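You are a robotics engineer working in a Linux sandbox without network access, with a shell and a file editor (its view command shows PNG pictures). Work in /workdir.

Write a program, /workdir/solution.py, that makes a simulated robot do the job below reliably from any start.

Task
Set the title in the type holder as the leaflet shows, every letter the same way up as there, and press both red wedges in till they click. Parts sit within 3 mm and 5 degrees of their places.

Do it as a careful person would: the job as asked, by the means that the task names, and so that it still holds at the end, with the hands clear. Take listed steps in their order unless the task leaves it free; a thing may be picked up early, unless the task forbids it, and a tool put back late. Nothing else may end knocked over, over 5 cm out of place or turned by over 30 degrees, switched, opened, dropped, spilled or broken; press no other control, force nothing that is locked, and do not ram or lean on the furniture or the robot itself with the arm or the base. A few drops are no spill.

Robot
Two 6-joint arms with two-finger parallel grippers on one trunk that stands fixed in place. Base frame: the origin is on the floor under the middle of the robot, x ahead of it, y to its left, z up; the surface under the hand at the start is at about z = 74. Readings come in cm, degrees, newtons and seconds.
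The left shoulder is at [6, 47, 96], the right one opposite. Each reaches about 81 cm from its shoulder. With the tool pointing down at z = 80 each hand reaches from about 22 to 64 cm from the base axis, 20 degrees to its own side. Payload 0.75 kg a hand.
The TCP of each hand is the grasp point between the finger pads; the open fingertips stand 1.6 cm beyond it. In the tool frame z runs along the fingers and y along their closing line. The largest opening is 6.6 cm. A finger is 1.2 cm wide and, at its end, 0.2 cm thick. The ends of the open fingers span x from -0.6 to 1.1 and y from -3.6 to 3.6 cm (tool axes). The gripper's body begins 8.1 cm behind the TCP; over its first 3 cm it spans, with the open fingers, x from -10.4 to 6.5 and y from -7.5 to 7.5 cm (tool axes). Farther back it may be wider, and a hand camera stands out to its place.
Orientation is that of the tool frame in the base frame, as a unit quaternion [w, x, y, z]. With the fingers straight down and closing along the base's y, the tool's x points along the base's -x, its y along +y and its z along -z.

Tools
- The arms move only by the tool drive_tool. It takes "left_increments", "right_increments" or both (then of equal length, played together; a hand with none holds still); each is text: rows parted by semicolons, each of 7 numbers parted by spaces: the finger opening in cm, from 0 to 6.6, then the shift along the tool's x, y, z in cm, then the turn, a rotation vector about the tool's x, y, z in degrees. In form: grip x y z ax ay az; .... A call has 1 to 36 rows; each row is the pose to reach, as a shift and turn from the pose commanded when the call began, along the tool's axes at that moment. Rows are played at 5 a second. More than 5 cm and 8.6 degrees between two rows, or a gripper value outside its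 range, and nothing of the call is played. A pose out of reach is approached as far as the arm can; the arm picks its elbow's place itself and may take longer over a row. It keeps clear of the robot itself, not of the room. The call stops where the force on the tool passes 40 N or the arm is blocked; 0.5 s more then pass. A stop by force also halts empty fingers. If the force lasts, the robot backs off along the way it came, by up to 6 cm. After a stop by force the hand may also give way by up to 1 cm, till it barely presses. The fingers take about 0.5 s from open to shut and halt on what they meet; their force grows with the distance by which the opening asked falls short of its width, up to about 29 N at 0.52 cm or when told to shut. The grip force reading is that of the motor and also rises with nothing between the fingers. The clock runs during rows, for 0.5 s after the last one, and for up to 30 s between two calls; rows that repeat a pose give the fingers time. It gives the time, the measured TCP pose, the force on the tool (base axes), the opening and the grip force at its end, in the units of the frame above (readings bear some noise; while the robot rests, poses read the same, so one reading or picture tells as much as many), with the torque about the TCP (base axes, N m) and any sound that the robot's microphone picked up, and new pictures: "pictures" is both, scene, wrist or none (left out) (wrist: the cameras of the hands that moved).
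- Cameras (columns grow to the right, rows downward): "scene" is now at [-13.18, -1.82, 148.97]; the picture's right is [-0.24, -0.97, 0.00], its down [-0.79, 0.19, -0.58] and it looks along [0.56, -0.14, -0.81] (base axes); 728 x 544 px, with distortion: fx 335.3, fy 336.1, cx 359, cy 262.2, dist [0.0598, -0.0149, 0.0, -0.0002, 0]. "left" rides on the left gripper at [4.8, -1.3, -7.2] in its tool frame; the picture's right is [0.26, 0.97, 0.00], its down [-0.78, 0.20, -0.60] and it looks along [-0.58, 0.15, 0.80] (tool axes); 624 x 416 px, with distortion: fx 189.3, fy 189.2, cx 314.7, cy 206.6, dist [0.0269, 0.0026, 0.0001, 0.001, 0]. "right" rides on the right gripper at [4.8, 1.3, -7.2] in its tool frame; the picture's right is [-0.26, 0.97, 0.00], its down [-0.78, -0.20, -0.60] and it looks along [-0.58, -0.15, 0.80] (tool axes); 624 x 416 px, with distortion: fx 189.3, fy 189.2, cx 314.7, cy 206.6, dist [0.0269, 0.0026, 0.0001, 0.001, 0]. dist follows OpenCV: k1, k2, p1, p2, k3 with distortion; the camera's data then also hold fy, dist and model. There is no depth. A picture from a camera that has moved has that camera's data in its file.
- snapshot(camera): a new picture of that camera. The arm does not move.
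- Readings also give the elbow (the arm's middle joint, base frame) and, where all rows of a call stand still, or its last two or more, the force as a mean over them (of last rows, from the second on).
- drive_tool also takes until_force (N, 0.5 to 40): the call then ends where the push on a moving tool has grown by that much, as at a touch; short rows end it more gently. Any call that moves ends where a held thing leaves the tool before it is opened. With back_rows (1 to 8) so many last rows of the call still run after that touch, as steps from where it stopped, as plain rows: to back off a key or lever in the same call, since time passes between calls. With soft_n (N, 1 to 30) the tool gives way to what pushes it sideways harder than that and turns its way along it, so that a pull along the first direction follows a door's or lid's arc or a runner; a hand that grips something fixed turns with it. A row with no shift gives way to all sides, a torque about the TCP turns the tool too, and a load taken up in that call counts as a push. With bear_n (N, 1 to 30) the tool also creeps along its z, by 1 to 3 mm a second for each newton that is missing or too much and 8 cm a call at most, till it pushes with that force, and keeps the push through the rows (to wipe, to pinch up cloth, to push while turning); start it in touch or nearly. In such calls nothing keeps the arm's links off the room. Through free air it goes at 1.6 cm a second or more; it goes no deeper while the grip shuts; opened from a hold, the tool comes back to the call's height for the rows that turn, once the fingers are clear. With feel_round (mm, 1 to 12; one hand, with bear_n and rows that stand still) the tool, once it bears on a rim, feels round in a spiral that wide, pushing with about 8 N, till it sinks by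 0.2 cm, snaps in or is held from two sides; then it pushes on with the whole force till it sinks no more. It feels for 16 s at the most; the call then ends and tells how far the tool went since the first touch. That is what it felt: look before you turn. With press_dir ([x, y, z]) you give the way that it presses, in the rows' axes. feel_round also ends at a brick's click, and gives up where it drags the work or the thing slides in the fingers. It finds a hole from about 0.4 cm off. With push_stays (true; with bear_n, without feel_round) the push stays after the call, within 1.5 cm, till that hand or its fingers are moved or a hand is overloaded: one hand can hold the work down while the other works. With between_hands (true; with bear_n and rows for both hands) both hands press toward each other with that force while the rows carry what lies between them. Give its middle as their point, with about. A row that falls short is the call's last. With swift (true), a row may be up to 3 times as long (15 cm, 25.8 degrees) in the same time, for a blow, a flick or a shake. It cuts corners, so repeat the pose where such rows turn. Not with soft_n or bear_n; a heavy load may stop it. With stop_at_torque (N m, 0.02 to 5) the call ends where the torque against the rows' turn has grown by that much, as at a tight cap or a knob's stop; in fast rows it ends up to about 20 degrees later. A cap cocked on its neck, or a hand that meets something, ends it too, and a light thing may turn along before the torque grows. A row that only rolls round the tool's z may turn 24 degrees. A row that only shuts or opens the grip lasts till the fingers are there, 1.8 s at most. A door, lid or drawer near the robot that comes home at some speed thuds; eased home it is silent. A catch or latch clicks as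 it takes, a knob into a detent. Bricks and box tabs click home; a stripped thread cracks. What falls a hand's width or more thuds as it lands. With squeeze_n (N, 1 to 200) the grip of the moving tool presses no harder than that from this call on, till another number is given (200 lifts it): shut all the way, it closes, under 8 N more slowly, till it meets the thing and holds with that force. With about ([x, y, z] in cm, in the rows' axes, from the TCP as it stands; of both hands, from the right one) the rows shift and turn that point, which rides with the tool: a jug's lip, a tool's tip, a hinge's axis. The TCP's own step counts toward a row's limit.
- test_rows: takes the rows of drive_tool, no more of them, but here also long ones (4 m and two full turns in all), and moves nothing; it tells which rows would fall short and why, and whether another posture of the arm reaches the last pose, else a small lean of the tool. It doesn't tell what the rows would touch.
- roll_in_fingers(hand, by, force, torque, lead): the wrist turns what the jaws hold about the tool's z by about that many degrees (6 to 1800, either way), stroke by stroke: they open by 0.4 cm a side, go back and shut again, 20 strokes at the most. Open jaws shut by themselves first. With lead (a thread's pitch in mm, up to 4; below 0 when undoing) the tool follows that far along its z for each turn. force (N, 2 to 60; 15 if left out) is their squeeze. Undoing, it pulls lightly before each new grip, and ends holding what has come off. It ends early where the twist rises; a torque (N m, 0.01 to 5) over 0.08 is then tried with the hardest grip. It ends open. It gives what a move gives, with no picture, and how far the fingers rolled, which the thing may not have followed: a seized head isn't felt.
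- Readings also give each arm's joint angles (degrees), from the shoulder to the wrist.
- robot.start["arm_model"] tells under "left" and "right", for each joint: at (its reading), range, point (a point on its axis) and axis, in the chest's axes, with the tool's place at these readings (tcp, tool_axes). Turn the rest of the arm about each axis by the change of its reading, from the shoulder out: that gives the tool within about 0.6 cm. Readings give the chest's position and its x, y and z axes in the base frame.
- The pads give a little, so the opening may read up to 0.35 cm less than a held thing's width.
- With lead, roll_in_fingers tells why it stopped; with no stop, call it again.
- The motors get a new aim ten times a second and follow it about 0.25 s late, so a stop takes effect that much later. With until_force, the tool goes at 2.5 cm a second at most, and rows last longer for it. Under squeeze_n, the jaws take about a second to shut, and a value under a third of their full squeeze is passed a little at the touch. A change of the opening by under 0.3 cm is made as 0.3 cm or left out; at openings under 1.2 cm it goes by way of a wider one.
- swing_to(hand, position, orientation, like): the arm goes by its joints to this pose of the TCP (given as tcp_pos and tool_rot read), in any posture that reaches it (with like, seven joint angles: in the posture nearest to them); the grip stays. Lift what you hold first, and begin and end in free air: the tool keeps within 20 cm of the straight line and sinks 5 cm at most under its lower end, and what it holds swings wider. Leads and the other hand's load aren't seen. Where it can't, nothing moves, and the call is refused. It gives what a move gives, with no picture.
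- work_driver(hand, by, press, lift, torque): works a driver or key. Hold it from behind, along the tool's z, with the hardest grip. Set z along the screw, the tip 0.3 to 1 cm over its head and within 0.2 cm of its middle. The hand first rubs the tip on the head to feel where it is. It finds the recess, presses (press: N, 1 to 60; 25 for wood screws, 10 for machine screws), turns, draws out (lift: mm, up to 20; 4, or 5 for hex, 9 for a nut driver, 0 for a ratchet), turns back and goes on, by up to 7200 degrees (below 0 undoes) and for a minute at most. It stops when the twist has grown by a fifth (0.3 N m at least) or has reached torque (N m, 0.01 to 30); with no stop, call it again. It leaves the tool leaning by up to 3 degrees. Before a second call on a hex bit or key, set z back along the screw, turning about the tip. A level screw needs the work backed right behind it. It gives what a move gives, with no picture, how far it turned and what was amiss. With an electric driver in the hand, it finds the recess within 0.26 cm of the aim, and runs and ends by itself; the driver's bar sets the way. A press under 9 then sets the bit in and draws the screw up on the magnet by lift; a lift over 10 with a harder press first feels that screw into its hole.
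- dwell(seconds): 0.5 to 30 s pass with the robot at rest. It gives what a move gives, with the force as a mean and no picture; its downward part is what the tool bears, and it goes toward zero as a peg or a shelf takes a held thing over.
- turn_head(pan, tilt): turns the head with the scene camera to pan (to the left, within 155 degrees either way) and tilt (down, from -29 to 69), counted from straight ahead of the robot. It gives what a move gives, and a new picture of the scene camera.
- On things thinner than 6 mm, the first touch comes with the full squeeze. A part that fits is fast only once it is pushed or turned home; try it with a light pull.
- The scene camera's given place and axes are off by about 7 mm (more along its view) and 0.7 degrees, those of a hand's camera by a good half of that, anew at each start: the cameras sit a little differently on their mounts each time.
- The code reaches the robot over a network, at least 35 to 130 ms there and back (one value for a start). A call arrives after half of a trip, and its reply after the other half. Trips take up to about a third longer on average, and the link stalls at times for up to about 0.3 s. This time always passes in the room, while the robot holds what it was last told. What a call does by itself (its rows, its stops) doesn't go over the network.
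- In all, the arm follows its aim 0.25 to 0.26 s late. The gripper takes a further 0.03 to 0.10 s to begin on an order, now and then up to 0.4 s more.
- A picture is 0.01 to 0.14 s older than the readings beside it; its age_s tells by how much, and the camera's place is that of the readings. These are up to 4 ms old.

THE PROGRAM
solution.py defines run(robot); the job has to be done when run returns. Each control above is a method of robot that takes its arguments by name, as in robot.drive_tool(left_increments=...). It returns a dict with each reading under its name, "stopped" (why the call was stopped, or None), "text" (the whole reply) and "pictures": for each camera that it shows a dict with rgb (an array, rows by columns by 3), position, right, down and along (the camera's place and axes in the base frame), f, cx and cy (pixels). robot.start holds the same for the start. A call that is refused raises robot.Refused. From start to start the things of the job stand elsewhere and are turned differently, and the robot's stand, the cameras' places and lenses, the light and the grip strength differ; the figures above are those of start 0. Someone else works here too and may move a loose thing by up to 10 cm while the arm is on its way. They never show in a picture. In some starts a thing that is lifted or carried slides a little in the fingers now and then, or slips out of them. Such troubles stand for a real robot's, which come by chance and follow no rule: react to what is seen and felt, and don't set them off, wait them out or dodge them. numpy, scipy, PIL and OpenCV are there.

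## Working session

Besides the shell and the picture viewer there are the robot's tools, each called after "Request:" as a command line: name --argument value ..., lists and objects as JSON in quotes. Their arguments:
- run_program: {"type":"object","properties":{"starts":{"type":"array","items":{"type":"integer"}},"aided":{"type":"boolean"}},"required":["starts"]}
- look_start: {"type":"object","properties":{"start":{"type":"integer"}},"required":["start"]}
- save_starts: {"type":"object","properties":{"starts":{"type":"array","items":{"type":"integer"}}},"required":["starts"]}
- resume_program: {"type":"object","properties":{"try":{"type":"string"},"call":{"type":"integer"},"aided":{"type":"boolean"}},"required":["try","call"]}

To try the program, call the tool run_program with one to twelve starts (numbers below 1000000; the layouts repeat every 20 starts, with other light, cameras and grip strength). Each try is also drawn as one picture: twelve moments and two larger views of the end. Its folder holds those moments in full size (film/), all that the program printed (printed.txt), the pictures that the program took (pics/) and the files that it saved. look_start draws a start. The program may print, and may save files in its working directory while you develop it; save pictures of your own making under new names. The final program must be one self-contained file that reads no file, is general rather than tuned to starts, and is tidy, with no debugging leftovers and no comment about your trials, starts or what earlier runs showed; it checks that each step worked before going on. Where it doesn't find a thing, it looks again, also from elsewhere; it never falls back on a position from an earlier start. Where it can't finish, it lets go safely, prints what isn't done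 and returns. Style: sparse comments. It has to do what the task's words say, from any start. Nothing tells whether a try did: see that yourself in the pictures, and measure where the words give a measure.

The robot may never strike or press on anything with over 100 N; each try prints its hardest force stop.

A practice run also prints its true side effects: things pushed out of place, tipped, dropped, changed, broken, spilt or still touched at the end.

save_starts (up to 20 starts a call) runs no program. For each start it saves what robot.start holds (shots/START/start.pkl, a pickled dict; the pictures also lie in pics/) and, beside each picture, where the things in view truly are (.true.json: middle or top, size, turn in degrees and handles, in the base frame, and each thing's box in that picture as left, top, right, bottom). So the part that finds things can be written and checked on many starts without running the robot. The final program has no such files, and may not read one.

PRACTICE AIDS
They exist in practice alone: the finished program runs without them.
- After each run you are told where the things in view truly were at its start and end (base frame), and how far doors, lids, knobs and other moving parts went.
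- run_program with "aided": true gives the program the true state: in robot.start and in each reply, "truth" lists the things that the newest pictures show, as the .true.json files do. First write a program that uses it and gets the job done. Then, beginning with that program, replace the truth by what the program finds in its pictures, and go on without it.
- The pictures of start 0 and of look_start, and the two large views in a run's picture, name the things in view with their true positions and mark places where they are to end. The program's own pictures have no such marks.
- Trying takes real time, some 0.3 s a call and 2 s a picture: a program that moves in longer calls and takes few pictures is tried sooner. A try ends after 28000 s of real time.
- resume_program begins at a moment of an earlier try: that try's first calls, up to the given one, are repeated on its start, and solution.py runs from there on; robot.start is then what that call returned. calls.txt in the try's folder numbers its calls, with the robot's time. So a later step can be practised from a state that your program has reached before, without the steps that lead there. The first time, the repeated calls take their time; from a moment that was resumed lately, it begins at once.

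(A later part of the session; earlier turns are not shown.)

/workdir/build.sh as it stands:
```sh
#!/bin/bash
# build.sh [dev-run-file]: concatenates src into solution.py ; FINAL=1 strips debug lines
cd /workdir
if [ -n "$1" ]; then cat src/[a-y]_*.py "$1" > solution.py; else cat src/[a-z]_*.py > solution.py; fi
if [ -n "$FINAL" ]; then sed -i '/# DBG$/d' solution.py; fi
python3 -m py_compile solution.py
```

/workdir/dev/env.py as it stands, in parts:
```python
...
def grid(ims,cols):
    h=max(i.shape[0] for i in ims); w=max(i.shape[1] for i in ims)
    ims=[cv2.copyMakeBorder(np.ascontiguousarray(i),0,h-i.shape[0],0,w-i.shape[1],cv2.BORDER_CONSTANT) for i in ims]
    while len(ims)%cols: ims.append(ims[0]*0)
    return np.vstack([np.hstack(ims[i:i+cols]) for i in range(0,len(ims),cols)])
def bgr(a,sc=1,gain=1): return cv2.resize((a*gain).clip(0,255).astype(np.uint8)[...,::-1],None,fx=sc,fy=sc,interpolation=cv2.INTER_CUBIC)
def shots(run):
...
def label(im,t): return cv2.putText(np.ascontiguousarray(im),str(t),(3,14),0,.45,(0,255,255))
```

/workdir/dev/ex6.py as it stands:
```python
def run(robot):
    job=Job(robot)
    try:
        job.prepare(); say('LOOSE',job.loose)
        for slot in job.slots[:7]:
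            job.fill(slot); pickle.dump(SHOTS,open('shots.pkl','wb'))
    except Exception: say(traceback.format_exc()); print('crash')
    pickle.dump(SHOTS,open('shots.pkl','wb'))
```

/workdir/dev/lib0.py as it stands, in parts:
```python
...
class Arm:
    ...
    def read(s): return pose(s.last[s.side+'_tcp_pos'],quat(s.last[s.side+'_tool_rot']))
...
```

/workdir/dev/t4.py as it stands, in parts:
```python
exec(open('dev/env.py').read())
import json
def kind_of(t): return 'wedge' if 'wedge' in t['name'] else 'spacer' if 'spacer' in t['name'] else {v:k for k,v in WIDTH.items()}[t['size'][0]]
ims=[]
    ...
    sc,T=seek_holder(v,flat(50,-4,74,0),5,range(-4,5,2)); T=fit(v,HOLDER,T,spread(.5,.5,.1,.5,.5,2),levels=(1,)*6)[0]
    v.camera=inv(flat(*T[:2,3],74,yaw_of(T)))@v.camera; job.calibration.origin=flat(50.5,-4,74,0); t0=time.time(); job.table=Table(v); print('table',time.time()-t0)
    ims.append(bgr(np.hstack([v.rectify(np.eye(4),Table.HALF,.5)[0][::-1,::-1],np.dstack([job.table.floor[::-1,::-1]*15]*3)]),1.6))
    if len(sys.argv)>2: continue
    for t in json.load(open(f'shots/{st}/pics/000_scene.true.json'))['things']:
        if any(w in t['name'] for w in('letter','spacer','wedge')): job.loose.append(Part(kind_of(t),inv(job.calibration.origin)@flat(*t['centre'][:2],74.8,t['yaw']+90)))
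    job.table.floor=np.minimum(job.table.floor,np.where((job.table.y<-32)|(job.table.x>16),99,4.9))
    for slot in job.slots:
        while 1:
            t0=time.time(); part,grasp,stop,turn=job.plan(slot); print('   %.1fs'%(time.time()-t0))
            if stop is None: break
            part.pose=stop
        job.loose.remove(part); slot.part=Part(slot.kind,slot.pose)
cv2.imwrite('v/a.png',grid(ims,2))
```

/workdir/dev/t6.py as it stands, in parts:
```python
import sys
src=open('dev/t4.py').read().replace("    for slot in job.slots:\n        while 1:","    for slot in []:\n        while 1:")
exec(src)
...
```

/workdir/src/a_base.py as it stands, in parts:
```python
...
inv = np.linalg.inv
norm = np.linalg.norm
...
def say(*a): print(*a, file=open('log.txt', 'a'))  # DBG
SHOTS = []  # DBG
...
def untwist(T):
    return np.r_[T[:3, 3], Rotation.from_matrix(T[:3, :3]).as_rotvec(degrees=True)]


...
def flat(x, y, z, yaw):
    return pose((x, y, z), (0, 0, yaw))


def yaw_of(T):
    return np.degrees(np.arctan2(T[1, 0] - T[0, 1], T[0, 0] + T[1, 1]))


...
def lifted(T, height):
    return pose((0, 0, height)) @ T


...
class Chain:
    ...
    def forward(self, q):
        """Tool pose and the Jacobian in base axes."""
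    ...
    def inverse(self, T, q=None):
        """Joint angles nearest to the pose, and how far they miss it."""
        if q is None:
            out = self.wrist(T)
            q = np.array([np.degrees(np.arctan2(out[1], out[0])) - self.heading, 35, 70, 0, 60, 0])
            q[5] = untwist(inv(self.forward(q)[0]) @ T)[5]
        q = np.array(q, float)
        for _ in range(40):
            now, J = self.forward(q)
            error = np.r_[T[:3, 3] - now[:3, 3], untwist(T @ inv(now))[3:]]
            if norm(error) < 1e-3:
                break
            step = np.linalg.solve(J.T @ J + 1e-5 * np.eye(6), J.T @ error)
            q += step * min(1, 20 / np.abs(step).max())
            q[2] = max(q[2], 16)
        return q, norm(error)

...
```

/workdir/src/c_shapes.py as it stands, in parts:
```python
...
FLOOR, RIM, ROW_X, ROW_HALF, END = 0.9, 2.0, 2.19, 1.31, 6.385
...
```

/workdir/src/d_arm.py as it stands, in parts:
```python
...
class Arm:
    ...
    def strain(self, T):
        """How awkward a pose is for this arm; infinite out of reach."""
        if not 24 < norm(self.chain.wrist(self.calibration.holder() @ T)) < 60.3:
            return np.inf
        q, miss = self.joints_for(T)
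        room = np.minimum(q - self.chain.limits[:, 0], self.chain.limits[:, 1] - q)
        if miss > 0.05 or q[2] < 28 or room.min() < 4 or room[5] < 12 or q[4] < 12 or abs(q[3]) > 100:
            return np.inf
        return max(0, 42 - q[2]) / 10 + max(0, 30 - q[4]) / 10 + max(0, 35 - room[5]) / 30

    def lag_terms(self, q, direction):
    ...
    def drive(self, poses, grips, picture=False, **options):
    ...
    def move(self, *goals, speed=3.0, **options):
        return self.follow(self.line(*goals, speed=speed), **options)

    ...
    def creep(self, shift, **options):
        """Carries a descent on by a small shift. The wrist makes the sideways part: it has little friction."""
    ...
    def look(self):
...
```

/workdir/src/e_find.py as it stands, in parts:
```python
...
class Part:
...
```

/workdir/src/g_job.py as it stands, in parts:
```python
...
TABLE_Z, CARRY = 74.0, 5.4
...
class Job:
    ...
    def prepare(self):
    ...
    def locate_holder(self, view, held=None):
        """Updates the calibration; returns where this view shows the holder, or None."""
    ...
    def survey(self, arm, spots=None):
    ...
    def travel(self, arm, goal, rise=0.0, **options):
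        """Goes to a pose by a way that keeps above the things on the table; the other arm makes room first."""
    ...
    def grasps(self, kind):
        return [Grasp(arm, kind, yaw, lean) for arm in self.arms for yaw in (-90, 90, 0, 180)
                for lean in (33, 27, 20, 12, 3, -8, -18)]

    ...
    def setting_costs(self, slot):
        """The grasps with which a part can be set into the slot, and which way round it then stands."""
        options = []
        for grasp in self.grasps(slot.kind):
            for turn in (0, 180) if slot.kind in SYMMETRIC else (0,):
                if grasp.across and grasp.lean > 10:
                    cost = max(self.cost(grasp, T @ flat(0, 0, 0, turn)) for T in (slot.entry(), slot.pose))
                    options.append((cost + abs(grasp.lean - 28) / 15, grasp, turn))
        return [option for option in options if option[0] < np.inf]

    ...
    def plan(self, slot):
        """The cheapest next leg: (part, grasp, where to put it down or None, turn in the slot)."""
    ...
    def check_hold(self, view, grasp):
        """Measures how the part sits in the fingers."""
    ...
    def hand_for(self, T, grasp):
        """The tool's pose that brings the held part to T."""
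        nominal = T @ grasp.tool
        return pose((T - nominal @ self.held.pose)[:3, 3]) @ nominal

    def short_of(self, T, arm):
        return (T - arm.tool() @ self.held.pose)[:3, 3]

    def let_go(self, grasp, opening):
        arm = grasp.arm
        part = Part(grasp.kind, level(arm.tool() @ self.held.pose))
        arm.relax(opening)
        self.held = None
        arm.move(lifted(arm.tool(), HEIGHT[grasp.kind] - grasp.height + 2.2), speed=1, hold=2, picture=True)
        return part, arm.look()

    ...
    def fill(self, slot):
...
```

```bash
cd /workdir; python3 - <<'E'
import re
p='src/a_base.py'; s=open(p).read()
s=s.replace("""            q[5] = untwist(inv(self.forward(q)[0]) @ T)[5]
        q = np.array(q, float)
""","""            q[5] = untwist(inv(self.forward(q)[0]) @ T)[5]
            q, miss = self.inverse(T, q)
            return (q + 180) % 360 - 180, miss
        q = np.array(q, float)
""")
open(p,'w').write(s)
p='src/d_arm.py'; s=open(p).read()
s=s.replace("""        if miss > 0.05 or q[2] < 28 or room.min() < 4 or room[5] < 12 or q[4] < 12 or abs(q[3]) > 100:
            return np.inf
        return max(0, 42 - q[2]) / 10 + max(0, 30 - q[4]) / 10 + max(0, 35 - room[5]) / 30
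""","""        if miss > 0.05 or q[2] < 28 or room.min() < 1 or room[5] < 12 or q[4] < 12 or abs(q[3]) > 100:
            return np.inf
        return max(0, 7 - room[1]) / 3 + max(0, 30 - q[4]) / 10 + max(0, 35 - room[5]) / 30
""")
open(p,'w').write(s)
p='src/g_job.py'; s=open(p).read()
s=s.replace("for lean in (33, 27, 20, 12, 3, -8, -18)]","for lean in (35, 30, 24, 15, 3, -10, -20, -30)]")
s=s.replace("abs(grasp.lean - 28) / 15","abs(grasp.lean - 30) / 15")
open(p,'w').write(s)
p='dev/t4.py'; s=open(p).read()
s=s.replace("    if len(sys.argv)>2: continue\n","")
s=s.replace("""    for slot in job.slots:
        while 1:
            t0=time.time(); part,grasp,stop,turn=job.plan(slot); print('   %.1fs'%(time.time()-t0))
            if stop is None: break
            part.pose=stop
        job.loose.remove(part); slot.part=Part(slot.kind,slot.pose)
""","""    line='%d: '%st; t0=time.time()
    for slot in job.slots:
        try:
            for n in range(4):
                part,grasp,stop,turn=job.plan(slot); line+='%s%s%d/%d%s '%(slot.kind[0] if n==0 else '>',grasp.arm.side[0],grasp.yaw//90,grasp.lean,'' if stop is None else '(%.0f,%.0f,%.0f)'%(*stop[:2,3],yaw_of(stop)))
                if stop is None: break
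                part.pose=stop
            job.loose.remove(part)
        except Trouble as e: line+='FAIL[%s] '%e
        slot.part=Part(slot.kind,slot.pose)
    print(line,'%.0fs'%(time.time()-t0))
""").replace("import json","import json\ndef say(*a): pass").replace("; print('table',time.time()-t0)","")
open(p,'w').write(s)
E
OMP_NUM_THREADS=1 python3 dev/t4.py 0 1 2 3 4 5 6 7 8 9 > /tmp/a.txt & OMP_NUM_THREADS=1 python3 dev/t4.py 10 11 12 13 14 15 16 17 18 19 > /tmp/b.txt; wait; cat /tmp/a.txt /tmp/b.txt
```

```text
0: Pr-1/30 Or-1/30 Cr-1/30 Kl1/24(-11,0,0) >r-1/30 El1/35 Tr-1/35 wr1/35 sl-1/24(-11,0,-90) >r-1/30 Mr-1/30 El1/35 Mr-1/15 Ol-1/30 sl-1/30 wl2/24(-11,0,-30) >l1/30  7s
1: Pr-1/15 Or-1/30 Cr1/24(-11,0,60) >r-1/30 Kl1/24(-11,0,0) >r-1/30 Er-1/35 Tr1/24(-12,-5,0) >l1/30 wl-1/30 sr-1/35 Mr-1/15 El1/35 Mr-1/15 Ol-1/30 sl-1/30 wr1/3(-11,0,0) >r-1/30  7s
2: Pr-1/15 Or-1/30 Cr-1/24 Kl-1/15(-11,0,-90) >r-1/30 El1/35 Tr-1/35 wr1/24(-12,-5,0) >l1/30 sl1/24(-12,-5,0) >r-1/30 Mr-1/15 El-1/15(-11,0,-90) >r-1/30 Mr-1/24 Ol-1/30 sl1/3(-12,5,-90) >r-1/30 wl0/-20(-11,0,-30) >l1/30  18s
3: Pr-1/15 Or-1/30 Cr-1/15 Kl1/24(-11,0,0) >r-1/30 Er-1/35 Tr-1/35 wl1/30 sr-1/35 Mr-1/24 El1/35 Mr-1/15 Ol-1/30 sl-1/30 wr1/24  2s
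4: Pr-1/15 Or-1/30 Cr-1/30 Kl1/24(-11,0,0) >r-1/30 El1/35 Tr-1/35 wr1/35 sl-1/24(-11,0,-90) >r-1/30 Mr-1/30 El1/35 Mr-1/15 Ol1/30 sl-1/30 wl2/24(-11,0,0) >r-1/30  6s
5: Pr-1/35 Or-1/30 Cr-1/30 Kl1/24(-11,0,0) >r-1/30 Er-1/35 Tr-1/35 wl1/30 sl-1/24(-11,0,-90) >r-1/30 Mr-1/15 El1/35 Mr-1/15 Ol-1/30 sl-1/30 wr1/30  6s
6: Pr-1/15 Or-1/15 Cr1/24(-11,0,60) >r-1/30 Kl1/24(-11,0,0) >r-1/30 Er-1/35 Tr-1/35 wl1/30 sl-1/24(-11,0,-90) >r-1/30 Mr-1/30 El1/35 Mr1/24(-12,-5,30) >r-1/30 Ol1/30 sl-1/30 wr0/-10(-11,0,30) >r-1/30  9s
7: Pr-1/30 Or-1/30 Cr-1/24 Kl1/24(-11,0,0) >r-1/30 Er-1/35 Tr-1/35 wl1/30 sl-1/24(-11,0,-90) >r-1/30 Mr-1/30 El1/35 Mr-1/15 Ol-1/30 sl-1/30 wr1/30  6s
8: Pr-1/15 Or-1/30 Cr-1/30 Kl1/24(-11,0,0) >r-1/30 El1/35 Tr-1/35 wr1/35 sl1/24(-11,0,0) >r-1/30 Mr-1/30 El1/35 Mr-1/15 Ol-1/30 sl-1/24 wl0/-10(-11,0,-30) >l1/30  7s
9: Pr-1/15 Or-1/15 Cr-1/3(-11,0,60) >r-1/30 Kl1/24(-11,0,0) >r-1/30 Er-1/35 Tr-1/24(-12,-5,60) >l1/35 wl-1/30 sr-1/35 Mr-1/15 El1/35 Mr-1/15 Ol-1/30 sl-1/30 wr0/-20(-11,0,30) >r-1/30  6s
10: Pr-1/15 Or-1/30 Cr-1/15 Kl1/24(-11,0,0) >r-1/30 El1/35 Tr1/24(-12,-5,0) >l1/35 wl1/30 sl-1/24(-11,0,-90) >r-1/30 Mr-1/24 El1/35 Mr-1/15 Ol-1/30 sl-1/30 wr1/24  8s
11: Pr-1/15 Or-1/24 Cr1/24(-11,0,60) >r-1/30 Kl1/24(-11,0,0) >r-1/30 El1/35 Tr-1/35 wl1/30 sl-1/24(-11,0,-90) >r-1/30 Mr-1/30 El1/35 Mr-1/15 Ol-1/30 sl-1/30 wr-1/15(-11,0,0) >r-1/30  9s
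12: Pr1/24(-12,-4,0) >r-1/30 Or-1/30 Cr-1/30 Kl1/24(-11,0,0) >r-1/30 El1/35 Tr1/24(-12,-4,60) >l1/35 wl1/30 sr-1/35 Mr-1/30 El-1/15(-11,0,-90) >r-1/30 Mr1/24(-12,-4,0) >r-1/30 Ol-1/30 sl-1/30 wr1/30  8s
13: Pr-1/35 Or-1/30 Cr-1/30 Kl1/24(-11,0,0) >r-1/30 Er-1/35 Tr-1/35 wl1/30 sl-1/24(-11,0,-90) >r-1/30 Mr-1/30 El1/35 Mr-1/15 Ol-1/30 sl-1/30 wr1/30  6s
14: Pr-1/15 Or-1/15 Cr1/24(-11,0,60) >r-1/30 Kl1/24(-11,0,0) >r-1/30 El1/35 Tr-1/35 wl1/30 sl-1/24(-11,0,-90) >r-1/30 Mr-1/30 El1/35 Mr-1/15 Ol-1/30 sl-1/30 wr-1/15(-11,0,0) >r-1/30  9s
15: Pr1/24(-11,0,-120) >r-1/30 Or-1/30 Cr-1/30 Kl1/24(-11,0,0) >r-1/30 Er-1/35 Tr1/24(-10,-0,60) >l1/35 wl1/30 sl-1/24(-11,0,-90) >r-1/30 Mr-1/15 El1/35 Mr-1/24 Ol1/30 sl-1/30 wr1/30  9s
16: Pr-1/15 Or-1/30 Cr-1/24 Kl1/15(-11,0,0) >r-1/30 Er-1/35 Tr1/24(-12,-5,60) >l1/35 wl-1/30 sr-1/30 Mr-1/15 El-1/24(-11,0,-90) >r-1/30 Mr-1/15 Ol-1/30 sl-1/30 wr1/30  5s
17: Pr-1/30 Or-1/30 Cr-1/30 Kl1/24(-11,0,0) >r-1/30 Er-1/35 Tr-1/35 wl1/30 sl-1/24(-11,0,-90) >r-1/30 Mr-1/30 El1/35 Mr-1/15 Ol-1/30 sl-1/30 wr1/30  6s
18: Pr-1/15 Or-1/30 Cr-1/15 Kl1/24(-11,0,0) >r-1/30 El1/35 Tr1/24(-12,-5,0) >l1/35 wl1/30 sl-1/24(-11,0,-90) >r-1/30 Mr-1/15 El1/35 Mr-1/15 Ol-1/30 sl-1/30 wr1/30  8s
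19: Pr-1/15 Or-1/30 Cr-1/15 Kl1/30(-11,0,0) >r-1/30 El1/35 Tr-1/35 wr1/24(-12,-5,0) >l1/30 sl-1/24(-11,0,-90) >r-1/30 Mr-1/30 El1/35 Mr-1/15 Ol1/30 sl-1/30 wl2/30(-11,0,0) >r-1/30  9s
```

```bash
cd /workdir; ./build.sh dev/ex6.py
```

```text
(no output)
```

Request:
run_program --starts '[0]' --aided true

```text
start 0: the program ran to its end; ended at 185 s after 84 calls; force stops 0; side effects: none; picture: runs/008_start0/film.png
truly, at the start (base frame, cm): brass letter middle [35.1, -27.0, 76.0], turned -79.0 degrees; brass letter middle [47.5, 19.2, 76.0], turned -101.0 degrees; brass letter middle [44.5, -19.1, 76.0], turned 9.0 degrees; brass letter middle [51.2, 12.0, 76.0], turned -110.0 degrees; brass letter middle [40.8, 14.7, 76.0], turned -105.0 degrees; brass letter middle [39.2, -20.1, 76.0], turned -76.0 degrees; type spacer middle [46.0, 13.4, 75.7], turned 169.0 degrees; brass letter middle [34.0, -21.1, 76.0], turned -77.0 degrees; brass letter middle [52.7, 17.8, 76.0], turned -105.0 degrees; brass letter middle [45.6, -25.0, 76.0], turned -74.0 degrees; brass letter middle [40.3, -26.0, 76.0], turned 13.0 degrees; type spacer middle [42.3, 20.5, 75.7], turned -105.0 degrees; locking wedge middle [57.8, 16.5, 76.4], turned -109.0 degrees; locking wedge middle [50.9, -24.0, 76.4], turned -79.0 degrees; type galley middle [42.4, -22.5, 74.4], turned -79.0 degrees; type galley middle [49.3, 15.6, 74.4], turned -105.0 degrees
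truly, at the end (base frame, cm): brass letter middle [52.7, -9.5, 76.1], turned -90.0 degrees; brass letter middle [47.5, 19.2, 76.0], turned -101.0 degrees; brass letter middle [52.7, -5.4, 76.1], turned -90.0 degrees; brass letter middle [50.9, 12.5, 76.0], turned -109.0 degrees; brass letter middle [40.8, 14.7, 76.0], turned -105.0 degrees; brass letter middle [39.2, -20.1, 76.0], turned -76.0 degrees; type spacer middle [45.9, 13.4, 75.7], turned 169.0 degrees; brass letter middle [34.0, -21.1, 76.0], turned -77.0 degrees; brass letter middle [52.7, 17.8, 76.0], turned -105.0 degrees; brass letter middle [45.6, -25.0, 76.0], turned -74.0 degrees; brass letter middle [52.7, -7.6, 76.1], turned -90.0 degrees; type spacer middle [42.3, 20.5, 75.7], turned -105.0 degrees; locking wedge middle [50.9, -24.0, 76.4], turned -79.0 degrees; type galley middle [49.3, 15.6, 74.4], turned -105.0 degrees; type galley middle [42.4, -22.5, 74.4], turned -79.0 degrees; guide block middle [53.0, -40.2, 78.3], turned 0.0 degrees
[ WARN:0@17.143] global loadsave.cpp:1063 imwrite_ Unsupported depth image for selected encoder is fallbacked to CV_8U.
crash
```

```bash
cd /workdir; cut -c1-220 runs/008_start0/log.txt
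```

```text
   mv r t2 [ 32. -24.  99.] err [ 0.26 -0.08  0.73] 1.2 F [2.2, 3.6, 0.7] g 6.59
   mv r t7 [ 44. -22. 100.] err [-0.03  0.08 -0.2 ] 0.2 F [0.4, 1.1, 1.7] g 6.59
mount right [ 0.27  0.26 -0.04  0.22 -0.05  0.32] 0.88 1033
   mv r t15 [ 31. -45.  99.] err [ 0.08  0.16 -0.27] 0.2 F [-2.9, 0.2, -0.6] g 6.59
   mv l t17 [32. 24. 99.] err [-0.09  0.16  0.63] 1.6 F [3.0, -2.2, 0.3] g 6.59
   mv l t23 [ 44.  22. 100.] err [ 0.08 -0.03 -0.06] 0.3 F [0.5, -0.9, 1.1] g 6.59
mount left [-0.07  0.12  0.17 -0.17  0.05  0.19] 0.95 972
   mv l t31 [31. 45. 99.] err [-0.14 -0.16 -0.3 ] 1.2 F [-3.3, -0.1, -1.2] g 6.59
holder 0.83 0.86 [48.61 -3.16 73.83] 0.0
galley 0.79 [ -8.46 -18.25] 10
galley 0.77 [-1.47 18.92] -14
   mv r t38 [-3. -9. 14.] err [0.08 0.06 0.71] 0.7 F [-3.6, -3.3, 0.4] g 6.59
first look 0.82 0.78 [ 2.32 -0.52  0.45  1.33  0.34 -2.27]
   mv r t40 [-4. -5. 10.] err [ 0.22 -0.31 -0.02] 0.2 F [-5.6, -2.8, 0.5] g 6.59
  holder [-0.06  0.02  0.06 -0.45 -0.34  0.04] 0.81 1.4
   mv r t44 [-3. -6.  9.] err [-0.15 -0.14 -0.11] 0.3 F [4.6, 2.9, -2.4] g 6.59
  holder [ 0.01 -0.16 -0.2   0.25  0.06 -0.2 ] 0.76 2.9
   mv r t46 [-7. -7.  9.] err [-0.02 -0.08  0.15] 0.3 F [-4.1, -3.8, 0.1] g 6.59
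  holder [-0.1   0.04 -0.02  0.13  0.6   0.03] 0.85 3.6
   mv r t49 [-13.38 -22.11  11.  ] err [ 0.09  0.07 -0.01] 0.3 F [2.4, 2.0, -2.0] g 6.59
  seen [O(-10.2 -22.0 0.78 103 q0.90), M(-16.5 -17.1 0.85 13 q0.80), C(-6.1 -15.1 1.06 99 q0.76), T(-11.4 -16.1 0.78 14 q0.80), P(-15.4 -23.0 0.86 10 q0.78), wedge(0.2 -20.0 1.07 8 q0.53)]
   mv r t52 [ -3.54 -20.38  11.  ] err [-0.03  0.01 -0.19] 0.4 F [-4.2, -1.5, -0.2] g 6.59
  seen [M(-4.9 -21.1 0.74 16 q0.85), C(-6.0 -15.2 1.07 99 q0.81), T(-11.2 -16.3 1.13 14 q0.72), O(-10.2 -22.1 0.80 102 q0.58)]
   mv r t54 [-15. -30.  17.] err [-0.05  0.   -0.11] 0.4 F [2.0, 0.3, -0.2] g 6.59
   mv l t60 [-3.  9. 14.] err [ 0.08 -0.09  0.55] 0.8 F [-6.0, 3.8, 1.0] g 6.59
first look 0.70 0.82 [ 1.56 -0.66  0.36 -0.3  -1.72  1.63]
   mv l t63 [-4.  5. 10.] err [-0.08  0.13  0.13] 0.4 F [-5.2, 5.0, 1.4] g 6.59
  holder [ 0.01 -0.25  0.08  1.1  -0.64  0.25] 0.81 9.4
   mv l t66 [-3.  6.  9.] err [ 0.04 -0.15 -0.32] 0.4 F [4.8, -4.8, -1.0] g 6.59
  holder [-0.01  0.05 -0.06 -0.16  0.34 -0.04] 0.80 1.4
   mv l t69 [-7.  7.  9.] err [-0.06  0.16 -0.18] 1.0 F [-5.6, 5.1, 0.4] g 6.59
  holder [-0.24 -0.09  0.21  0.13  1.35  0.09] 0.80 25.0
   mv l t72 [-6.32 23.13 11.  ] err [-0.07  0.05  0.06] 0.4 F [4.4, -2.1, -1.5] g 6.59
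  seen [spacer(-4.5 17.6 0.92 79 q0.90), spacer(-8.1 24.6 1.03 166 q0.90), O(-3.0 23.3 0.59 169 q0.87), E(-9.7 18.8 0.34 -15 q0.75), K(0.7 16.2 0.89 -20 q0.68)]
   mv l t75 [ 3.38 20.71 11.  ] err [-0.07 -0.08 -0.27] 0.4 F [-4.9, 2.9, 1.0] g 6.59
  seen [E(2.2 22.1 0.42 -15 q0.85), spacer(-4.4 17.7 0.89 79 q0.74), K(0.7 16.3 0.62 -20 q0.76), O(-3.0 23.4 0.56 168 q0.70)]
LOOSE [O(-10.2 -22.0 0.78 103 q0.90), M(-16.5 -17.1 0.85 13 q0.80), T(-11.4 -16.1 0.78 14 q0.80), P(-15.4 -23.0 0.86 10 q0.78), wedge(0.2 -20.0 1.07 8 q0.53), M(-4.9 -21.1 0.74 16 q0.85), C(-6.0 -15.2 1.07 99 q0.81), spa
PLAN 0.5 P(-15.4 -23.0 0.86 10 q0.78) <right P yaw -90 lean 30> None 0
   mv l t78 [-15.  30.  17.] err [-0.03  0.19 -0.02] 0.2 F [2.7, -1.7, -1.1] g 6.59
   mv r t80 [-15.24 -23.91   8.39] err [ 0.07 -0.09 -0.08] 0.2 F [0.9, -0.8, 1.1] g 3.78
   mv r t82 [-15.24 -23.91   6.59] err [-0.14  0.12  0.02] 0.4 F [0.7, 0.2, 1.3] g 3.78
  seen [P(-15.5 -22.9 0.75 11 q0.90)]
   mv r t83 [-15.29 -23.88   4.77] err [-0.02 -0.03 -0.02] 0.5 F [-2.9, -0.5, 1.3] g 3.78
   creep [ 0.02  0.03 -1.18] err [ 0.17  0.04 -0.01] F [-1.4, 0.2, 2.0]
   creep [-0.17 -0.04 -0.29] err [ 0.03 -0.    0.02] F [-3.5, -0.1, 2.2]
  gripped 2.46 29.1 [ 0.04 -0.01  0.02]
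   mv r t90 [-15.25 -23.89   7.95] err [ 0.14 -0.01  0.02] 0.2 F [-0.5, -1.0, -2.2] g 2.46
  held [-0.02  0.07 -0.05  2.14 -0.04 -0.5 ] vs nominal [-0.02  0.08 -0.07  2.14 -0.04 -0.5 ] 0.95
   mv r t93 [ 2.21 -6.12  8.  ] err [-0.16  0.16  0.43] 0.4 F [-5.1, -3.5, 0.0] g 2.46
   mv r t95 [ 2.21 -6.12  6.3 ] err [ 0.16 -0.17 -0.26] 0.1 F [0.1, -0.4, 1.6] g 2.46
  held [ 0.02 -0.01 -0.01 -0.16 -0.39 -0.22] vs nominal [-0.01  0.07 -0.08  1.98 -0.42 -0.72] 0.84
  holder [ 0.12  0.01 -0.09  1.08 -1.01 -0.58] 0.65 30.5
   mv r t97 [ 2.19 -6.14  5.07] err [ 0.1  -0.11  0.12] 0.4 F [1.1, 0.4, 0.2] g 2.46
   creep [-0.11  0.1  -0.43] err [-0.11  0.08 -0.08] F [1.5, 0.1, 0.9]
   creep [ 0.1  -0.08  0.08] err [-0.14  0.07 -0.21] F [-0.9, -1.3, 1.3]
   creep [ 0.15 -0.07  0.21] err [-0.12 -0.02 -0.27] F [-0.6, -1.2, 0.9]
   creep [0.11 0.03 0.27] err [-0.07 -0.05 -0.43] F [-2.6, -2.2, 0.7]
   creep [ 0.07  0.06 -0.61] err [-0.04  0.11  0.17] F [-1.8, -0.5, 1.1]
   mv r t104 [ 2.15 -7.14  3.57] err [-0.04  0.62  0.08] 0.7 F [7.5, 7.0, -0.8] g 2.46
  in at [-0.05  0.08  0.15]
   mv r t108 [ 2.16 -6.44  6.99] err [-0.01  0.07 -0.27] 0.4 F [0.5, 0.2, -3.5] g 3.16
  holder [ 0.02 -0.01 -0.01  1.04 -1.   -0.44] 0.66 30.5
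  SET P(2.2 -5.6 1.13 1 q0.78) [ 0.05 -0.03  0.23 -0.7  -2.73  0.77]
PLAN 0.4 O(-10.2 -22.0 0.78 103 q0.90) <right O yaw -90 lean 30> None 0
   mv r t113 [ -9.27 -21.75   8.31] err [ 0.15  0.14 -0.18] 0.5 F [2.3, 1.1, 0.5] g 3.75
   mv r t114 [ -9.27 -21.75   6.51] err [-0.26 -0.22 -0.35] 0.6 F [0.7, -0.4, 2.3] g 3.75
  seen [O(-10.2 -22.0 0.88 103 q0.90)]
   mv r t116 [ -9.28 -21.77   4.9 ] err [-0.13 -0.22 -0.05] 0.7 F [-2.3, -0.8, 0.7] g 3.75
   creep [ 0.13  0.22 -1.15] err [-0.06 -0.03 -0.08] F [-1.7, -1.1, 1.4]
   creep [ 0.06  0.03 -0.22] err [ 0.15  0.09 -0.04] F [-1.1, 0.1, -0.1]
  gripped 2.46 28.9 [ 0.1   0.06 -0.04]
   mv r t122 [ -9.19 -21.71   7.89] err [-0.04 -0.13 -0.27] 0.2 F [0.4, 0.2, -2.9] g 2.46
  held [-0.01 -0.07  0.07 -0.16  0.16 -0.64] vs nominal [-0.01  0.12  0.12 -0.16  0.16 -0.64] 0.92
   mv r t127 [ 2.2  -4.24  7.81] err [-0.16 -0.06  0.12] 0.4 F [-5.9, -4.2, 0.4] g 2.46
   mv r t129 [ 2.2  -4.24  6.11] err [0.03 0.07 0.06] 0.3 F [-0.3, 0.4, 0.5] g 2.46
  held [ 0.01  0.14 -0.01  3.42 -0.43  0.11] vs nominal [ 0.    0.26  0.11  3.26 -0.29 -0.53] 0.89
  holder [ 0.06 -0.01  0.04 -0.19 -0.79  0.07] 0.59 7.2
   mv r t131 [ 2.21 -4.39  5.02] err [-0.03 -0.07 -0.18] 0.2 F [0.1, 0.8, 0.8] g 2.46
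   creep [ 0.03  0.07 -1.17] err [-0.06 -0.16 -0.07] F [-1.8, -1.2, 0.3]
   mv r t134 [ 2.15 -5.39  3.52] err [-0.02  0.67  0.1 ] 0.8 F [7.4, 6.3, -2.8] g 2.46
  in at [-0.04  0.11  0.31]
   mv r t138 [ 2.21 -4.59  6.9 ] err [0.19 0.07 0.14] 0.7 F [0.7, 0.3, -3.3] g 3.16
  holder [ 0.01 -0.03  0.07 -0.29 -0.58 -0.01] 0.61 5.9
  SET O(2.2 -3.5 1.03 -0 q0.80) [ 0.06  0.05  0.13  0.67 -3.13 -0.14]
PLAN 0.3 C(-6.0 -15.2 1.07 99 q0.81) <right C yaw -90 lean 30> None 0
   mv r t143 [ -5.06 -15.08   8.59] err [ 0.11  0.05 -0.14] 0.6 F [-4.9, -3.1, 0.1] g 3.75
   mv r t144 [ -5.06 -15.08   6.79] err [0.06 0.16 0.13] 0.4 F [0.7, 1.2, 1.2] g 3.75
  seen [C(-5.9 -15.1 1.15 99 q0.86)]
   mv r t146 [ -4.99 -14.9    5.17] err [0.14 0.1  0.21] 0.8 F [-1.8, -0.7, 0.9] g 3.75
   creep [-0.14 -0.1  -1.41] err [-0.09 -0.01 -0.06] F [-2.8, -1.8, 1.5]
   creep [ 0.09  0.01 -0.24] err [-0.13 -0.08 -0.05] F [-5.5, -2.8, 2.0]
  gripped 2.46 29.5 [-0.08 -0.05 -0.09]
   mv r t152 [ -5.07 -14.95   7.84] err [ 0.02 -0.01 -0.4 ] 0.3 F [-0.4, 0.1, -2.6] g 2.46
  held [ 0.02 -0.22 -0.02 -5.51 -0.22 -0.01] vs nominal [ 0.02 -0.36  0.02 -5.51 -0.22 -0.01] 0.92
   mv r t157 [ 2.17 -1.58  7.9 ] err [-0.18 -0.01 -0.16] 0.5 F [0.0, -0.9, -1.0] g 2.46
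   mv r t158 [ 2.17 -1.58  6.2 ] err [0.07 0.05 0.3 ] 0.4 F [0.6, 1.2, 0.6] g 2.46
  held [0.   0.18 0.06 4.19 0.01 0.18] vs nominal [ 0.03 -0.18  0.07 -1.32 -0.2   0.18] 0.88
  holder [ 0.04 -0.    0.04 -0.94 -0.11  0.04] 0.62 14.5
   mv r t160 [ 2.18 -1.75  5.05] err [ 0.02 -0.06  0.11] 0.5 F [-0.4, 0.0, 1.0] g 2.46
   creep [-0.03  0.04 -1.46] err [-0.03 -0.12 -0.11] F [-2.3, -2.2, 1.4]
   mv r t164 [ 2.14 -2.76  3.54] err [-0.    0.4   0.12] 0.8 F [10.8, 10.4, -4.1] g 2.46
  in at [-0.01 -0.06  0.32]
   mv r t167 [ 2.04 -2.42  6.83] err [ 0.03 -0.01 -0.21] 0.2 F [0.8, 0.5, -2.5] g 3.16
  holder [ 0.02 -0.01  0.04 -0.83 -0.13  0.14] 0.62 11.9
  SET C(2.2 -1.4 1.21 0 q0.77) [ 0.04  0.05  0.31  0.51 -1.72  0.03]
PLAN 3.5 K(0.7 16.3 0.62 -20 q0.76) <left K yaw 90 lean 24> (array([-12.,   5.]), 0) 0
   mv r t173 [-15. -30.  17.] err [-0.07  0.03  0.14] 0.6 F [3.1, 1.8, -0.8] g 3.16
   mv l t176 [ 0.98 17.08  8.25] err [-0.13 -0.21  0.06] 0.3 F [-4.7, 3.5, 1.1] g 3.78
   mv l t178 [ 0.98 17.08  6.45] err [0.08 0.01 0.15] 0.3 F [1.4, -0.5, 1.3] g 3.78
  seen [K(0.5 16.2 0.42 -20 q0.82)]
   mv l t179 [ 0.79 17.02  4.55] err [ 0.07 -0.04 -0.08] 0.3 F [1.1, -0.8, 1.4] g 3.78
   creep [-0.07  0.04 -1.12] err [-0.07 -0.01 -0.03] F [0.6, 0.2, 1.2]
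   creep [ 0.07  0.01 -0.27] err [-0.14  0.05 -0.09] F [-0.1, 0.7, 1.5]
  gripped 2.46 29.1 [-0.22  0.06 -0.16]
   !! stopped in row 8 (left hand): the held thing left the tool; the commanded pose is now the measured one ['stopped in row 8 (left hand): the held thing left the tool; the commanded pose is now the measured one']
   mv l t185 [ 0.57 17.08  7.87] err [-0.03  0.03 -0.4 ] 0.7 F [-0.6, 0.0, -2.0] g 0.0
Traceback (most recent call last):
  File "solution.py", line 1260, in run
    job.fill(slot); pickle.dump(SHOTS,open('shots.pkl','wb'))
    ~~~~~~~~^^^^^^
  File "solution.py", line 1246, in fill
    if not self.pick(part, grasp):
           ~~~~~~~~~^^^^^^^^^^^^^
  File "solution.py", line 1157, in pick
    self.check_hold(arm.look(), grasp)
    ~~~~~~~~~~~~~~~^^^^^^^^^^^^^^^^^^^
  File "solution.py", line 1164, in check_hold
    raise Trouble('the %s slipped out' % grasp.kind)
<run_path>.Trouble: the K slipped out
```

```bash
cd /workdir; cat > dev/s.py <<'E'
# s.py run cols scale idx... : montage of program shots (centre crop)
exec(open('dev/env.py').read())
S=shots(sys.argv[1]); cols=int(sys.argv[2]); sc=float(sys.argv[3])
if len(sys.argv)==4: print([(i,v.side[0],v.tag) for i,v in enumerate(S)]); sys.exit()
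cv2.imwrite('v/a.png',grid([label(bgr(S[int(i)].img[110:310,190:440],sc,1.2),'%s %s'%(i,S[int(i)].tag)) for i in sys.argv[4:]],cols))
E
python3 dev/s.py 008 4 1; python3 dev/s.py 008 4 1.3 19 20 21 22 23 24 25 26 29 30 31 32
```

```text
[(0, 'r', ''), (1, 'r', ''), (2, 'r', ''), (3, 'l', ''), (4, 'l', ''), (5, 'l', ''), (6, 's', 'scene'), (7, 'r', 'calibrate'), (8, 'r', 'calibrate'), (9, 'r', 'calibrate'), (10, 'r', 'calibrate'), (11, 'r', 'survey'), (12, 'r', 'survey'), (13, 'l', 'calibrate'), (14, 'l', 'calibrate'), (15, 'l', 'calibrate'), (16, 'l', 'calibrate'), (17, 'l', 'survey'), (18, 'l', 'survey'), (19, 'r', 'pick P'), (20, 'r', 'pick P'), (21, 'r', 'insert P'), (22, 'r', 'insert P'), (23, 'r', 'pick O'), (24, 'r', 'pick O'), (25, 'r', 'insert O'), (26, 'r', 'insert O'), (27, 'r', 'pick C'), (28, 'r', 'pick C'), (29, 'r', 'insert C'), (30, 'r', 'insert C'), (31, 'l', 'pick K'), (32, 'l', 'pick K')]
```

View /workdir/v/a.png

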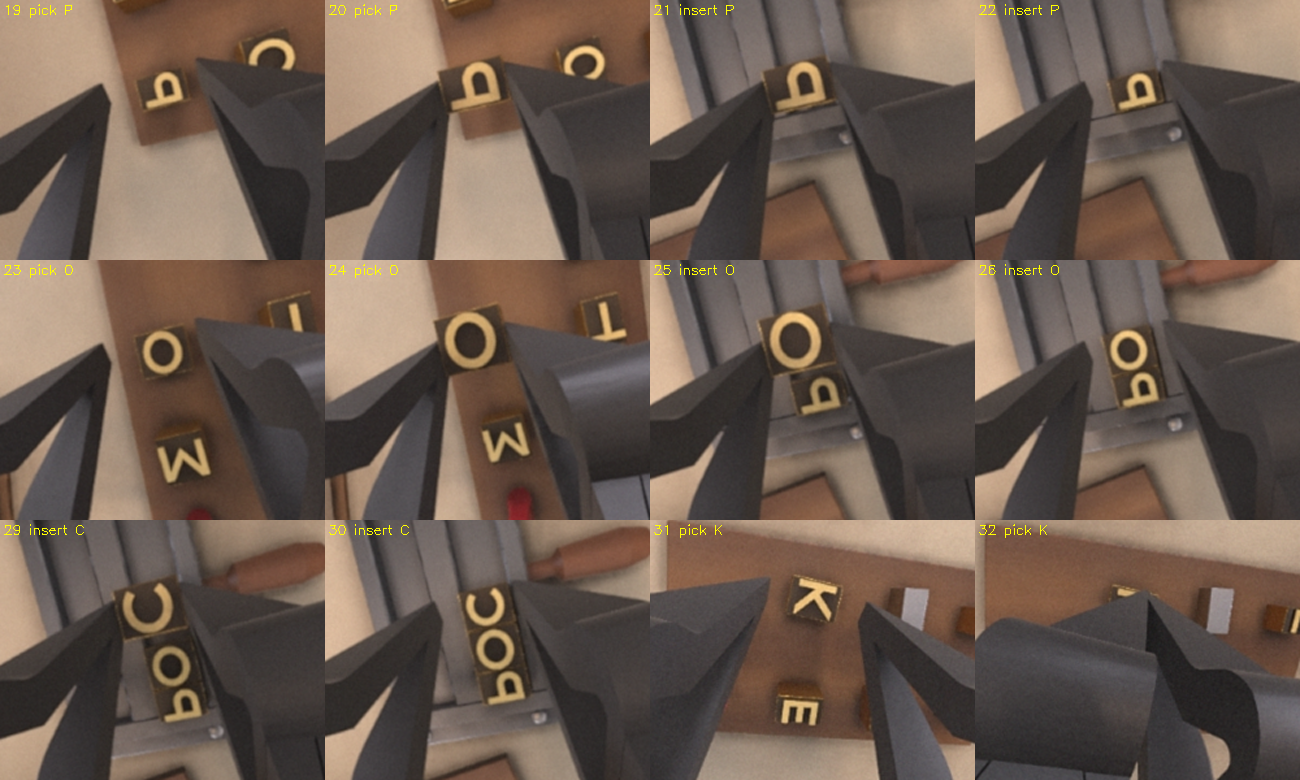

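```bash
cd /workdir; cat > dev/ex7.py <<'E'


def wedge_test(job, grasp, slot, turn):
    arm, spin = grasp.arm, flat(0, 0, 0, turn)
    arm.tag='wedge'
    entry = slot.entry() @ spin
    job.travel(arm, job.hand_for(lifted(entry, CARRY - FLOOR), grasp), hold=0)
    arm.move(job.hand_for(lifted(entry, 2.8), grasp), speed=1.2, hold=2, picture=True)
    view = arm.look(); job.locate_holder(view, job.check_hold(view, grasp))
    arm.move(job.hand_for(lifted(entry, 1.6), grasp), speed=0.7)
    arm.creep(job.short_of(lifted(entry, 0.9), arm))
    LOG=[]
    for i in range(40):
        step = 0.3 if i<6 else 0.6
        ok=arm.drive([lifted(arm.command,-step)]*3,[0]*3,picture=i%4==0)
        if i%4==0: arm.look()
        r=arm.reply; F=np.array(r[arm.side+'_ft_force'])
        LOG.append(dict(cmd=arm.command,q=arm.q,F=F,M=r[arm.side+'_wrist_torque'],side=arm.side))
        say('press',i,-job.short_of(slot.pose,arm),'F',F,'gap',arm.gap,[ (k,r[k]) for k in r if 'sound' in k],[l for l in r['text'].split('\n') if 'click' in l or 'sound' in l])
        pickle.dump(LOG,open('press.pkl','wb'))
        if not ok or norm(F)>33 or 'click' in r['text']: break
    say(r['text'], list(r))
    job.let_go(grasp, grasp.span+0.9)
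    say([ (t['name'],t['centre'],t['yaw']) for t in arm.reply['truth'] if 'wedge' in t['name']])

def run(robot):
    job=Job(robot)
    try:
        job.prepare(); say('LOOSE',job.loose)
        insert=job.insert
        job.insert=lambda g,s,t: wedge_test(job,g,s,t) if s.kind=='wedge' else insert(g,s,t)
        for slot in job.slots[:7]:
            try: job.fill(slot)
            except Trouble as e:
                say('TROUBLE',e); job.survey(job.active); job.fill(slot)
    except Exception: say(traceback.format_exc()); print('crash')
    pickle.dump(SHOTS,open('shots.pkl','wb'))
E
sed -i "s/; cv2.imwrite('floor.png'.*  # DBG/  # DBG/" src/g_job.py; ./build.sh dev/ex7.py
```

```text
(no output)
```

Request:
run_program --starts '[0]' --aided true

```text
start 0: the program ran to its end; ended at 347 s after 169 calls; force stops 0; side effects: none; picture: runs/009_start0/film.png
truly, at the start (base frame, cm): brass letter middle [35.1, -27.0, 76.0], turned -79.0 degrees; brass letter middle [47.5, 19.2, 76.0], turned -101.0 degrees; brass letter middle [44.5, -19.1, 76.0], turned 9.0 degrees; brass letter middle [51.2, 12.0, 76.0], turned -110.0 degrees; brass letter middle [40.8, 14.7, 76.0], turned -105.0 degrees; brass letter middle [39.2, -20.1, 76.0], turned -76.0 degrees; type spacer middle [46.0, 13.4, 75.7], turned 169.0 degrees; brass letter middle [34.0, -21.1, 76.0], turned -77.0 degrees; brass letter middle [52.7, 17.8, 76.0], turned -105.0 degrees; brass letter middle [45.6, -25.0, 76.0], turned -74.0 degrees; brass letter middle [40.3, -26.0, 76.0], turned 13.0 degrees; type spacer middle [42.3, 20.5, 75.7], turned -105.0 degrees; locking wedge middle [57.8, 16.5, 76.4], turned -109.0 degrees; locking wedge middle [50.9, -24.0, 76.4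], turned -79.0 degrees; type galley middle [42.4, -22.5, 74.4], turned -79.0 degrees; type galley middle [49.3, 15.6, 74.4], turned -105.0 degrees
truly, at the end (base frame, cm): brass letter middle [52.7, -9.5, 76.1], turned -90.0 degrees; brass letter middle [47.5, 19.2, 76.0], turned -101.0 degrees; brass letter middle [52.7, -5.4, 76.1], turned -90.0 degrees; brass letter middle [52.7, -3.4, 76.1], turned -88.0 degrees; brass letter middle [40.8, 14.7, 76.0], turned -105.0 degrees; brass letter middle [52.7, 0.0, 76.1], turned -88.0 degrees; type spacer middle [45.9, 13.4, 75.7], turned 169.0 degrees; brass letter middle [34.0, -21.1, 76.0], turned -77.0 degrees; brass letter middle [52.7, -1.7, 76.1], turned -88.0 degrees; brass letter middle [45.6, -25.0, 76.0], turned -74.0 degrees; brass letter middle [52.7, -7.6, 76.1], turned -90.0 degrees; type spacer middle [42.3, 20.5, 75.7], turned -105.0 degrees; locking wedge middle [57.8, 16.5, 76.4], turned -109.0 degrees; locking wedge middle [52.6, 2.6, 76.6], turned 90.0 degrees; type galley middle [49.3, 15.6, 74.4], turned -105.0 degrees; leaflet middle [76.1, 0.6, 87.3], turned -93.0 degrees
```

```bash
cd /workdir; awk '/PLAN.*K\(/{f=1} f' runs/009_start0/log.txt | grep -v '^   mv\|^   creep' | cut -c1-250
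```

```text
PLAN 3.5 K(0.6 16.2 0.54 -20 q0.75) <left K yaw 90 lean 24> (array([-11.,   0.]), 0) 0
  seen [K(0.4 16.2 0.48 -20 q0.83)]
  gripped 2.46 29.3 [-0.01  0.   -0.21]
  held [-0.01  0.04  0.17  0.66  0.48 -0.63] vs nominal [-0.01  0.04  0.36  0.66  0.48 -0.63] 0.82
  held [-0.05  0.13 -0.22  3.21  0.4   0.25] vs nominal [-0.05  0.17  0.15  3.88  0.86 -0.39] 0.84
  down at [-0.15  0.18 -0.24]
  seen [K(-10.8 -0.3 -0.08 -1 q0.77)]
PLAN 0.3 K(-10.8 -0.3 -0.08 -1 q0.77) <right K yaw -90 lean 30> None 0
  seen [K(-10.8 -0.3 0.23 -1 q0.78)]
  gripped 2.46 28.6 [-0.26 -0.14 -0.41]
  held [ 0.02  0.03 -0.01 -1.02  0.49  0.63] vs nominal [ 0.02  0.11  0.37 -1.02  0.49  0.63] 0.89
  held [-0.02 -0.22 -0.02 -5.58  0.2  -0.14] vs nominal [ 0.   -0.1   0.35 -6.6   0.66  0.51] 0.80
  holder [-0.02 -0.04 -0.01 -0.51  0.03  0.18] 0.61 3.9
  in at [0.03 0.01 0.48]
  holder [ 0.01  0.02  0.   -0.46 -0.02  0.2 ] 0.63 3.9
  SET K(2.2 0.5 1.15 -0 q0.86) [ 0.04  0.01  0.25 -5.67 -1.84 -0.03]
PLAN 2.2 E(2.1 22.1 0.32 -14 q0.84) <left E yaw 90 lean 35> None 0
  seen [E(1.8 22.1 0.45 -15 q0.83)]
  gripped 2.46 28.9 [ 0.06 -0.02 -0.1 ]
  held [-0.02  0.12  0.15  3.58 -0.65  0.03] vs nominal [-0.02  0.12  0.24  3.58 -0.65  0.03] 0.92
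  held [-0.02 -0.1  -0.3  -1.08  0.2   0.52] vs nominal [-0.03  0.04 -0.07  2.5  -0.46  0.55] 0.64
  holder [ 0.04  0.15 -0.09 -0.14 -0.74  0.09] 0.72 6.8
  in at [-0.04  0.07  0.12]
  holder [ 0.04  0.    0.01 -0.08 -0.27  0.01] 0.72 0.8
  SET E(2.1 2.4 0.69 0 q0.70) [-0.07  0.21 -0.21  4.4  -0.37  0.08]
PLAN 1.2 T(-11.3 -16.1 0.92 14 q0.79) <right T yaw -90 lean 35> None 0
  seen [T(-11.2 -16.1 0.86 14 q0.86)]
  gripped 2.46 29.4 [-0.02  0.01  0.06]
  held [-0.02 -0.06 -0.02 -0.15 -0.55 -0.25] vs nominal [-0.02 -0.09 -0.09 -0.15 -0.55 -0.25] 0.90
  held [ 0.   -0.    0.03  0.14 -0.12 -0.04] vs nominal [-0.02 -0.09 -0.06 -0.01 -0.67 -0.29] 0.92
  holder [-0.1  -0.05 -0.04  0.77  0.51  0.04] 0.66 14.1
  in at [ 0.02 -0.09  0.24]
  holder [ 0.02 -0.   -0.    0.05  0.41  0.32] 0.64 4.9
  SET T(2.3 3.9 1.10 -1 q0.50) [ 0.08 -0.06  0.2  -0.29 -2.53 -0.75]
PLAN 1.7 wedge(0.4 -20.0 0.87 8 q0.55) <right wedge yaw 90 lean 35> None 180
  seen [wedge(0.2 -20.0 1.09 11 q0.87)]
  gripped 2.08 29.2 [-0.11  0.01  0.16]
  held [ 0.01  0.01 -0.1   0.73 -0.04 -0.46] vs nominal [ 0.01 -0.02 -0.29  0.73 -0.04 -0.46] 0.71
  held [-0.    0.01  0.01  0.23 -0.06 -0.08] vs nominal [ 0.   -0.01 -0.28  0.96 -0.1  -0.54] 0.85
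  holder [-0.05 -0.02  0.01  0.7   0.09  0.  ] 0.65 8.6
press 0 [0.08 0.1  1.04] F [-8.8 -7.6  5.4] gap 2.08 [] []
press 1 [0.12 0.12 0.91] F [-10.2  -9.7   8. ] gap 2.08 [] []
press 2 [0.13 0.15 0.9 ] F [-8.8 -8.4  9.7] gap 2.08 [] []
press 3 [0.16 0.24 0.87] F [-6.3 -7.5 10.7] gap 2.08 [] []
press 4 [0.18 0.32 0.89] F [-8.8 -9.4 12.7] gap 2.08 [] []
press 5 [0.17 0.4  0.89] F [ -9.5 -10.1  15.3] gap 2.08 [] []
press 6 [0.23 0.63 0.85] F [-8.6 -8.6 17.7] gap 2.11 [] []
press 7 [0.16 1.13 0.34] F [-6.8 -5.7 14.4] gap 2.08 [] []
press 8 [0.17 1.19 0.24] F [-11.6  -9.3  18. ] gap 2.08 [] []
press 9 [0.2  1.32 0.2 ] F [-12.1 -10.8  21.9] gap 2.08 [] []
press 10 [0.2  1.55 0.05] F [-11.3 -10.7  23.1] gap 2.08 [] []
press 11 [ 0.23  2.24 -0.66] F [-3.7  1.  16.5] gap 2.16 [] []
press 12 [ 0.26  2.3  -0.7 ] F [-0.9 -0.6 20.3] gap 2.11 [] []
   !! None ['right hand out of reach, approached as far as the arm can: row 1 (row 1: joint 2 at its end (1 is at the shoulder); short by 0.6 cm and 0.0 degrees)']
press 13 [ 0.26  2.3  -0.7 ] F [-0.6 -0.8 21.8] gap 2.11 [] []
time_s: 343.6
left_tcp_pos: [35.78, 25.96, 91.32]
left_tool_rot: [-0.084, -0.58, 0.805, -0.091]
left_ft_force: [0.4, -0.5, 0.0]
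left_wrist_torque: [-0.03, 0.0, -0.02]
left_finger_gap: 3.24
left_grip_force: 0.0
left_joint angles: [28.0, 4.5, 0.0, 114.9, 16.0, 56.4, 91.2]
left_elbow: [13.29, 43.09, 125.42]
right_tcp_pos: [52.85, 2.65, 77.86]
right_tool_rot: [-0.229, 0.674, 0.653, 0.257]
right_ft_force: [-0.6, -0.8, 21.8]
right_wrist_torque: [-0.15, 0.44, 0.29]
right_finger_gap: 2.11
right_grip_force: 28.8
right_joint angles: [38.7, 68.1, 0.0, 38.5, 38.1, 50.2, 111.5]
right_elbow: [29.5, -28.2, 101.71]
right hand out of reach, approached as far as the arm can: row 1 (row 1: joint 2 at its end (1 is at the shoulder); short by 0.6 cm and 0.0 degrees)
right joints allow a turn about the tool's z of: [60.0, -280.0]
chest position: [-0.05, -0.01, 95.99]
chest axes: [[1.0, 0.0, 0.0005], [0.0, 1.0, 0.0001], [-0.0005, -0.0001, 1.0]]
head pan, tilt: [0.0, 50.0] ['stopped', 'text', 'time_s', 'left_tcp_pos', 'left_tool_rot', 'left_ft_force', 'left_wrist_torque', 'left_finger_gap', 'left_grip_force', 'left_joint angles', 'left_elbow', 'right_tcp_pos', 'right_tool_rot', 'right_ft_for
[('locking wedge', [57.8, 16.5, 76.4], -109.0), ('locking wedge', [52.6, 2.6, 76.6], 90.0)]
```

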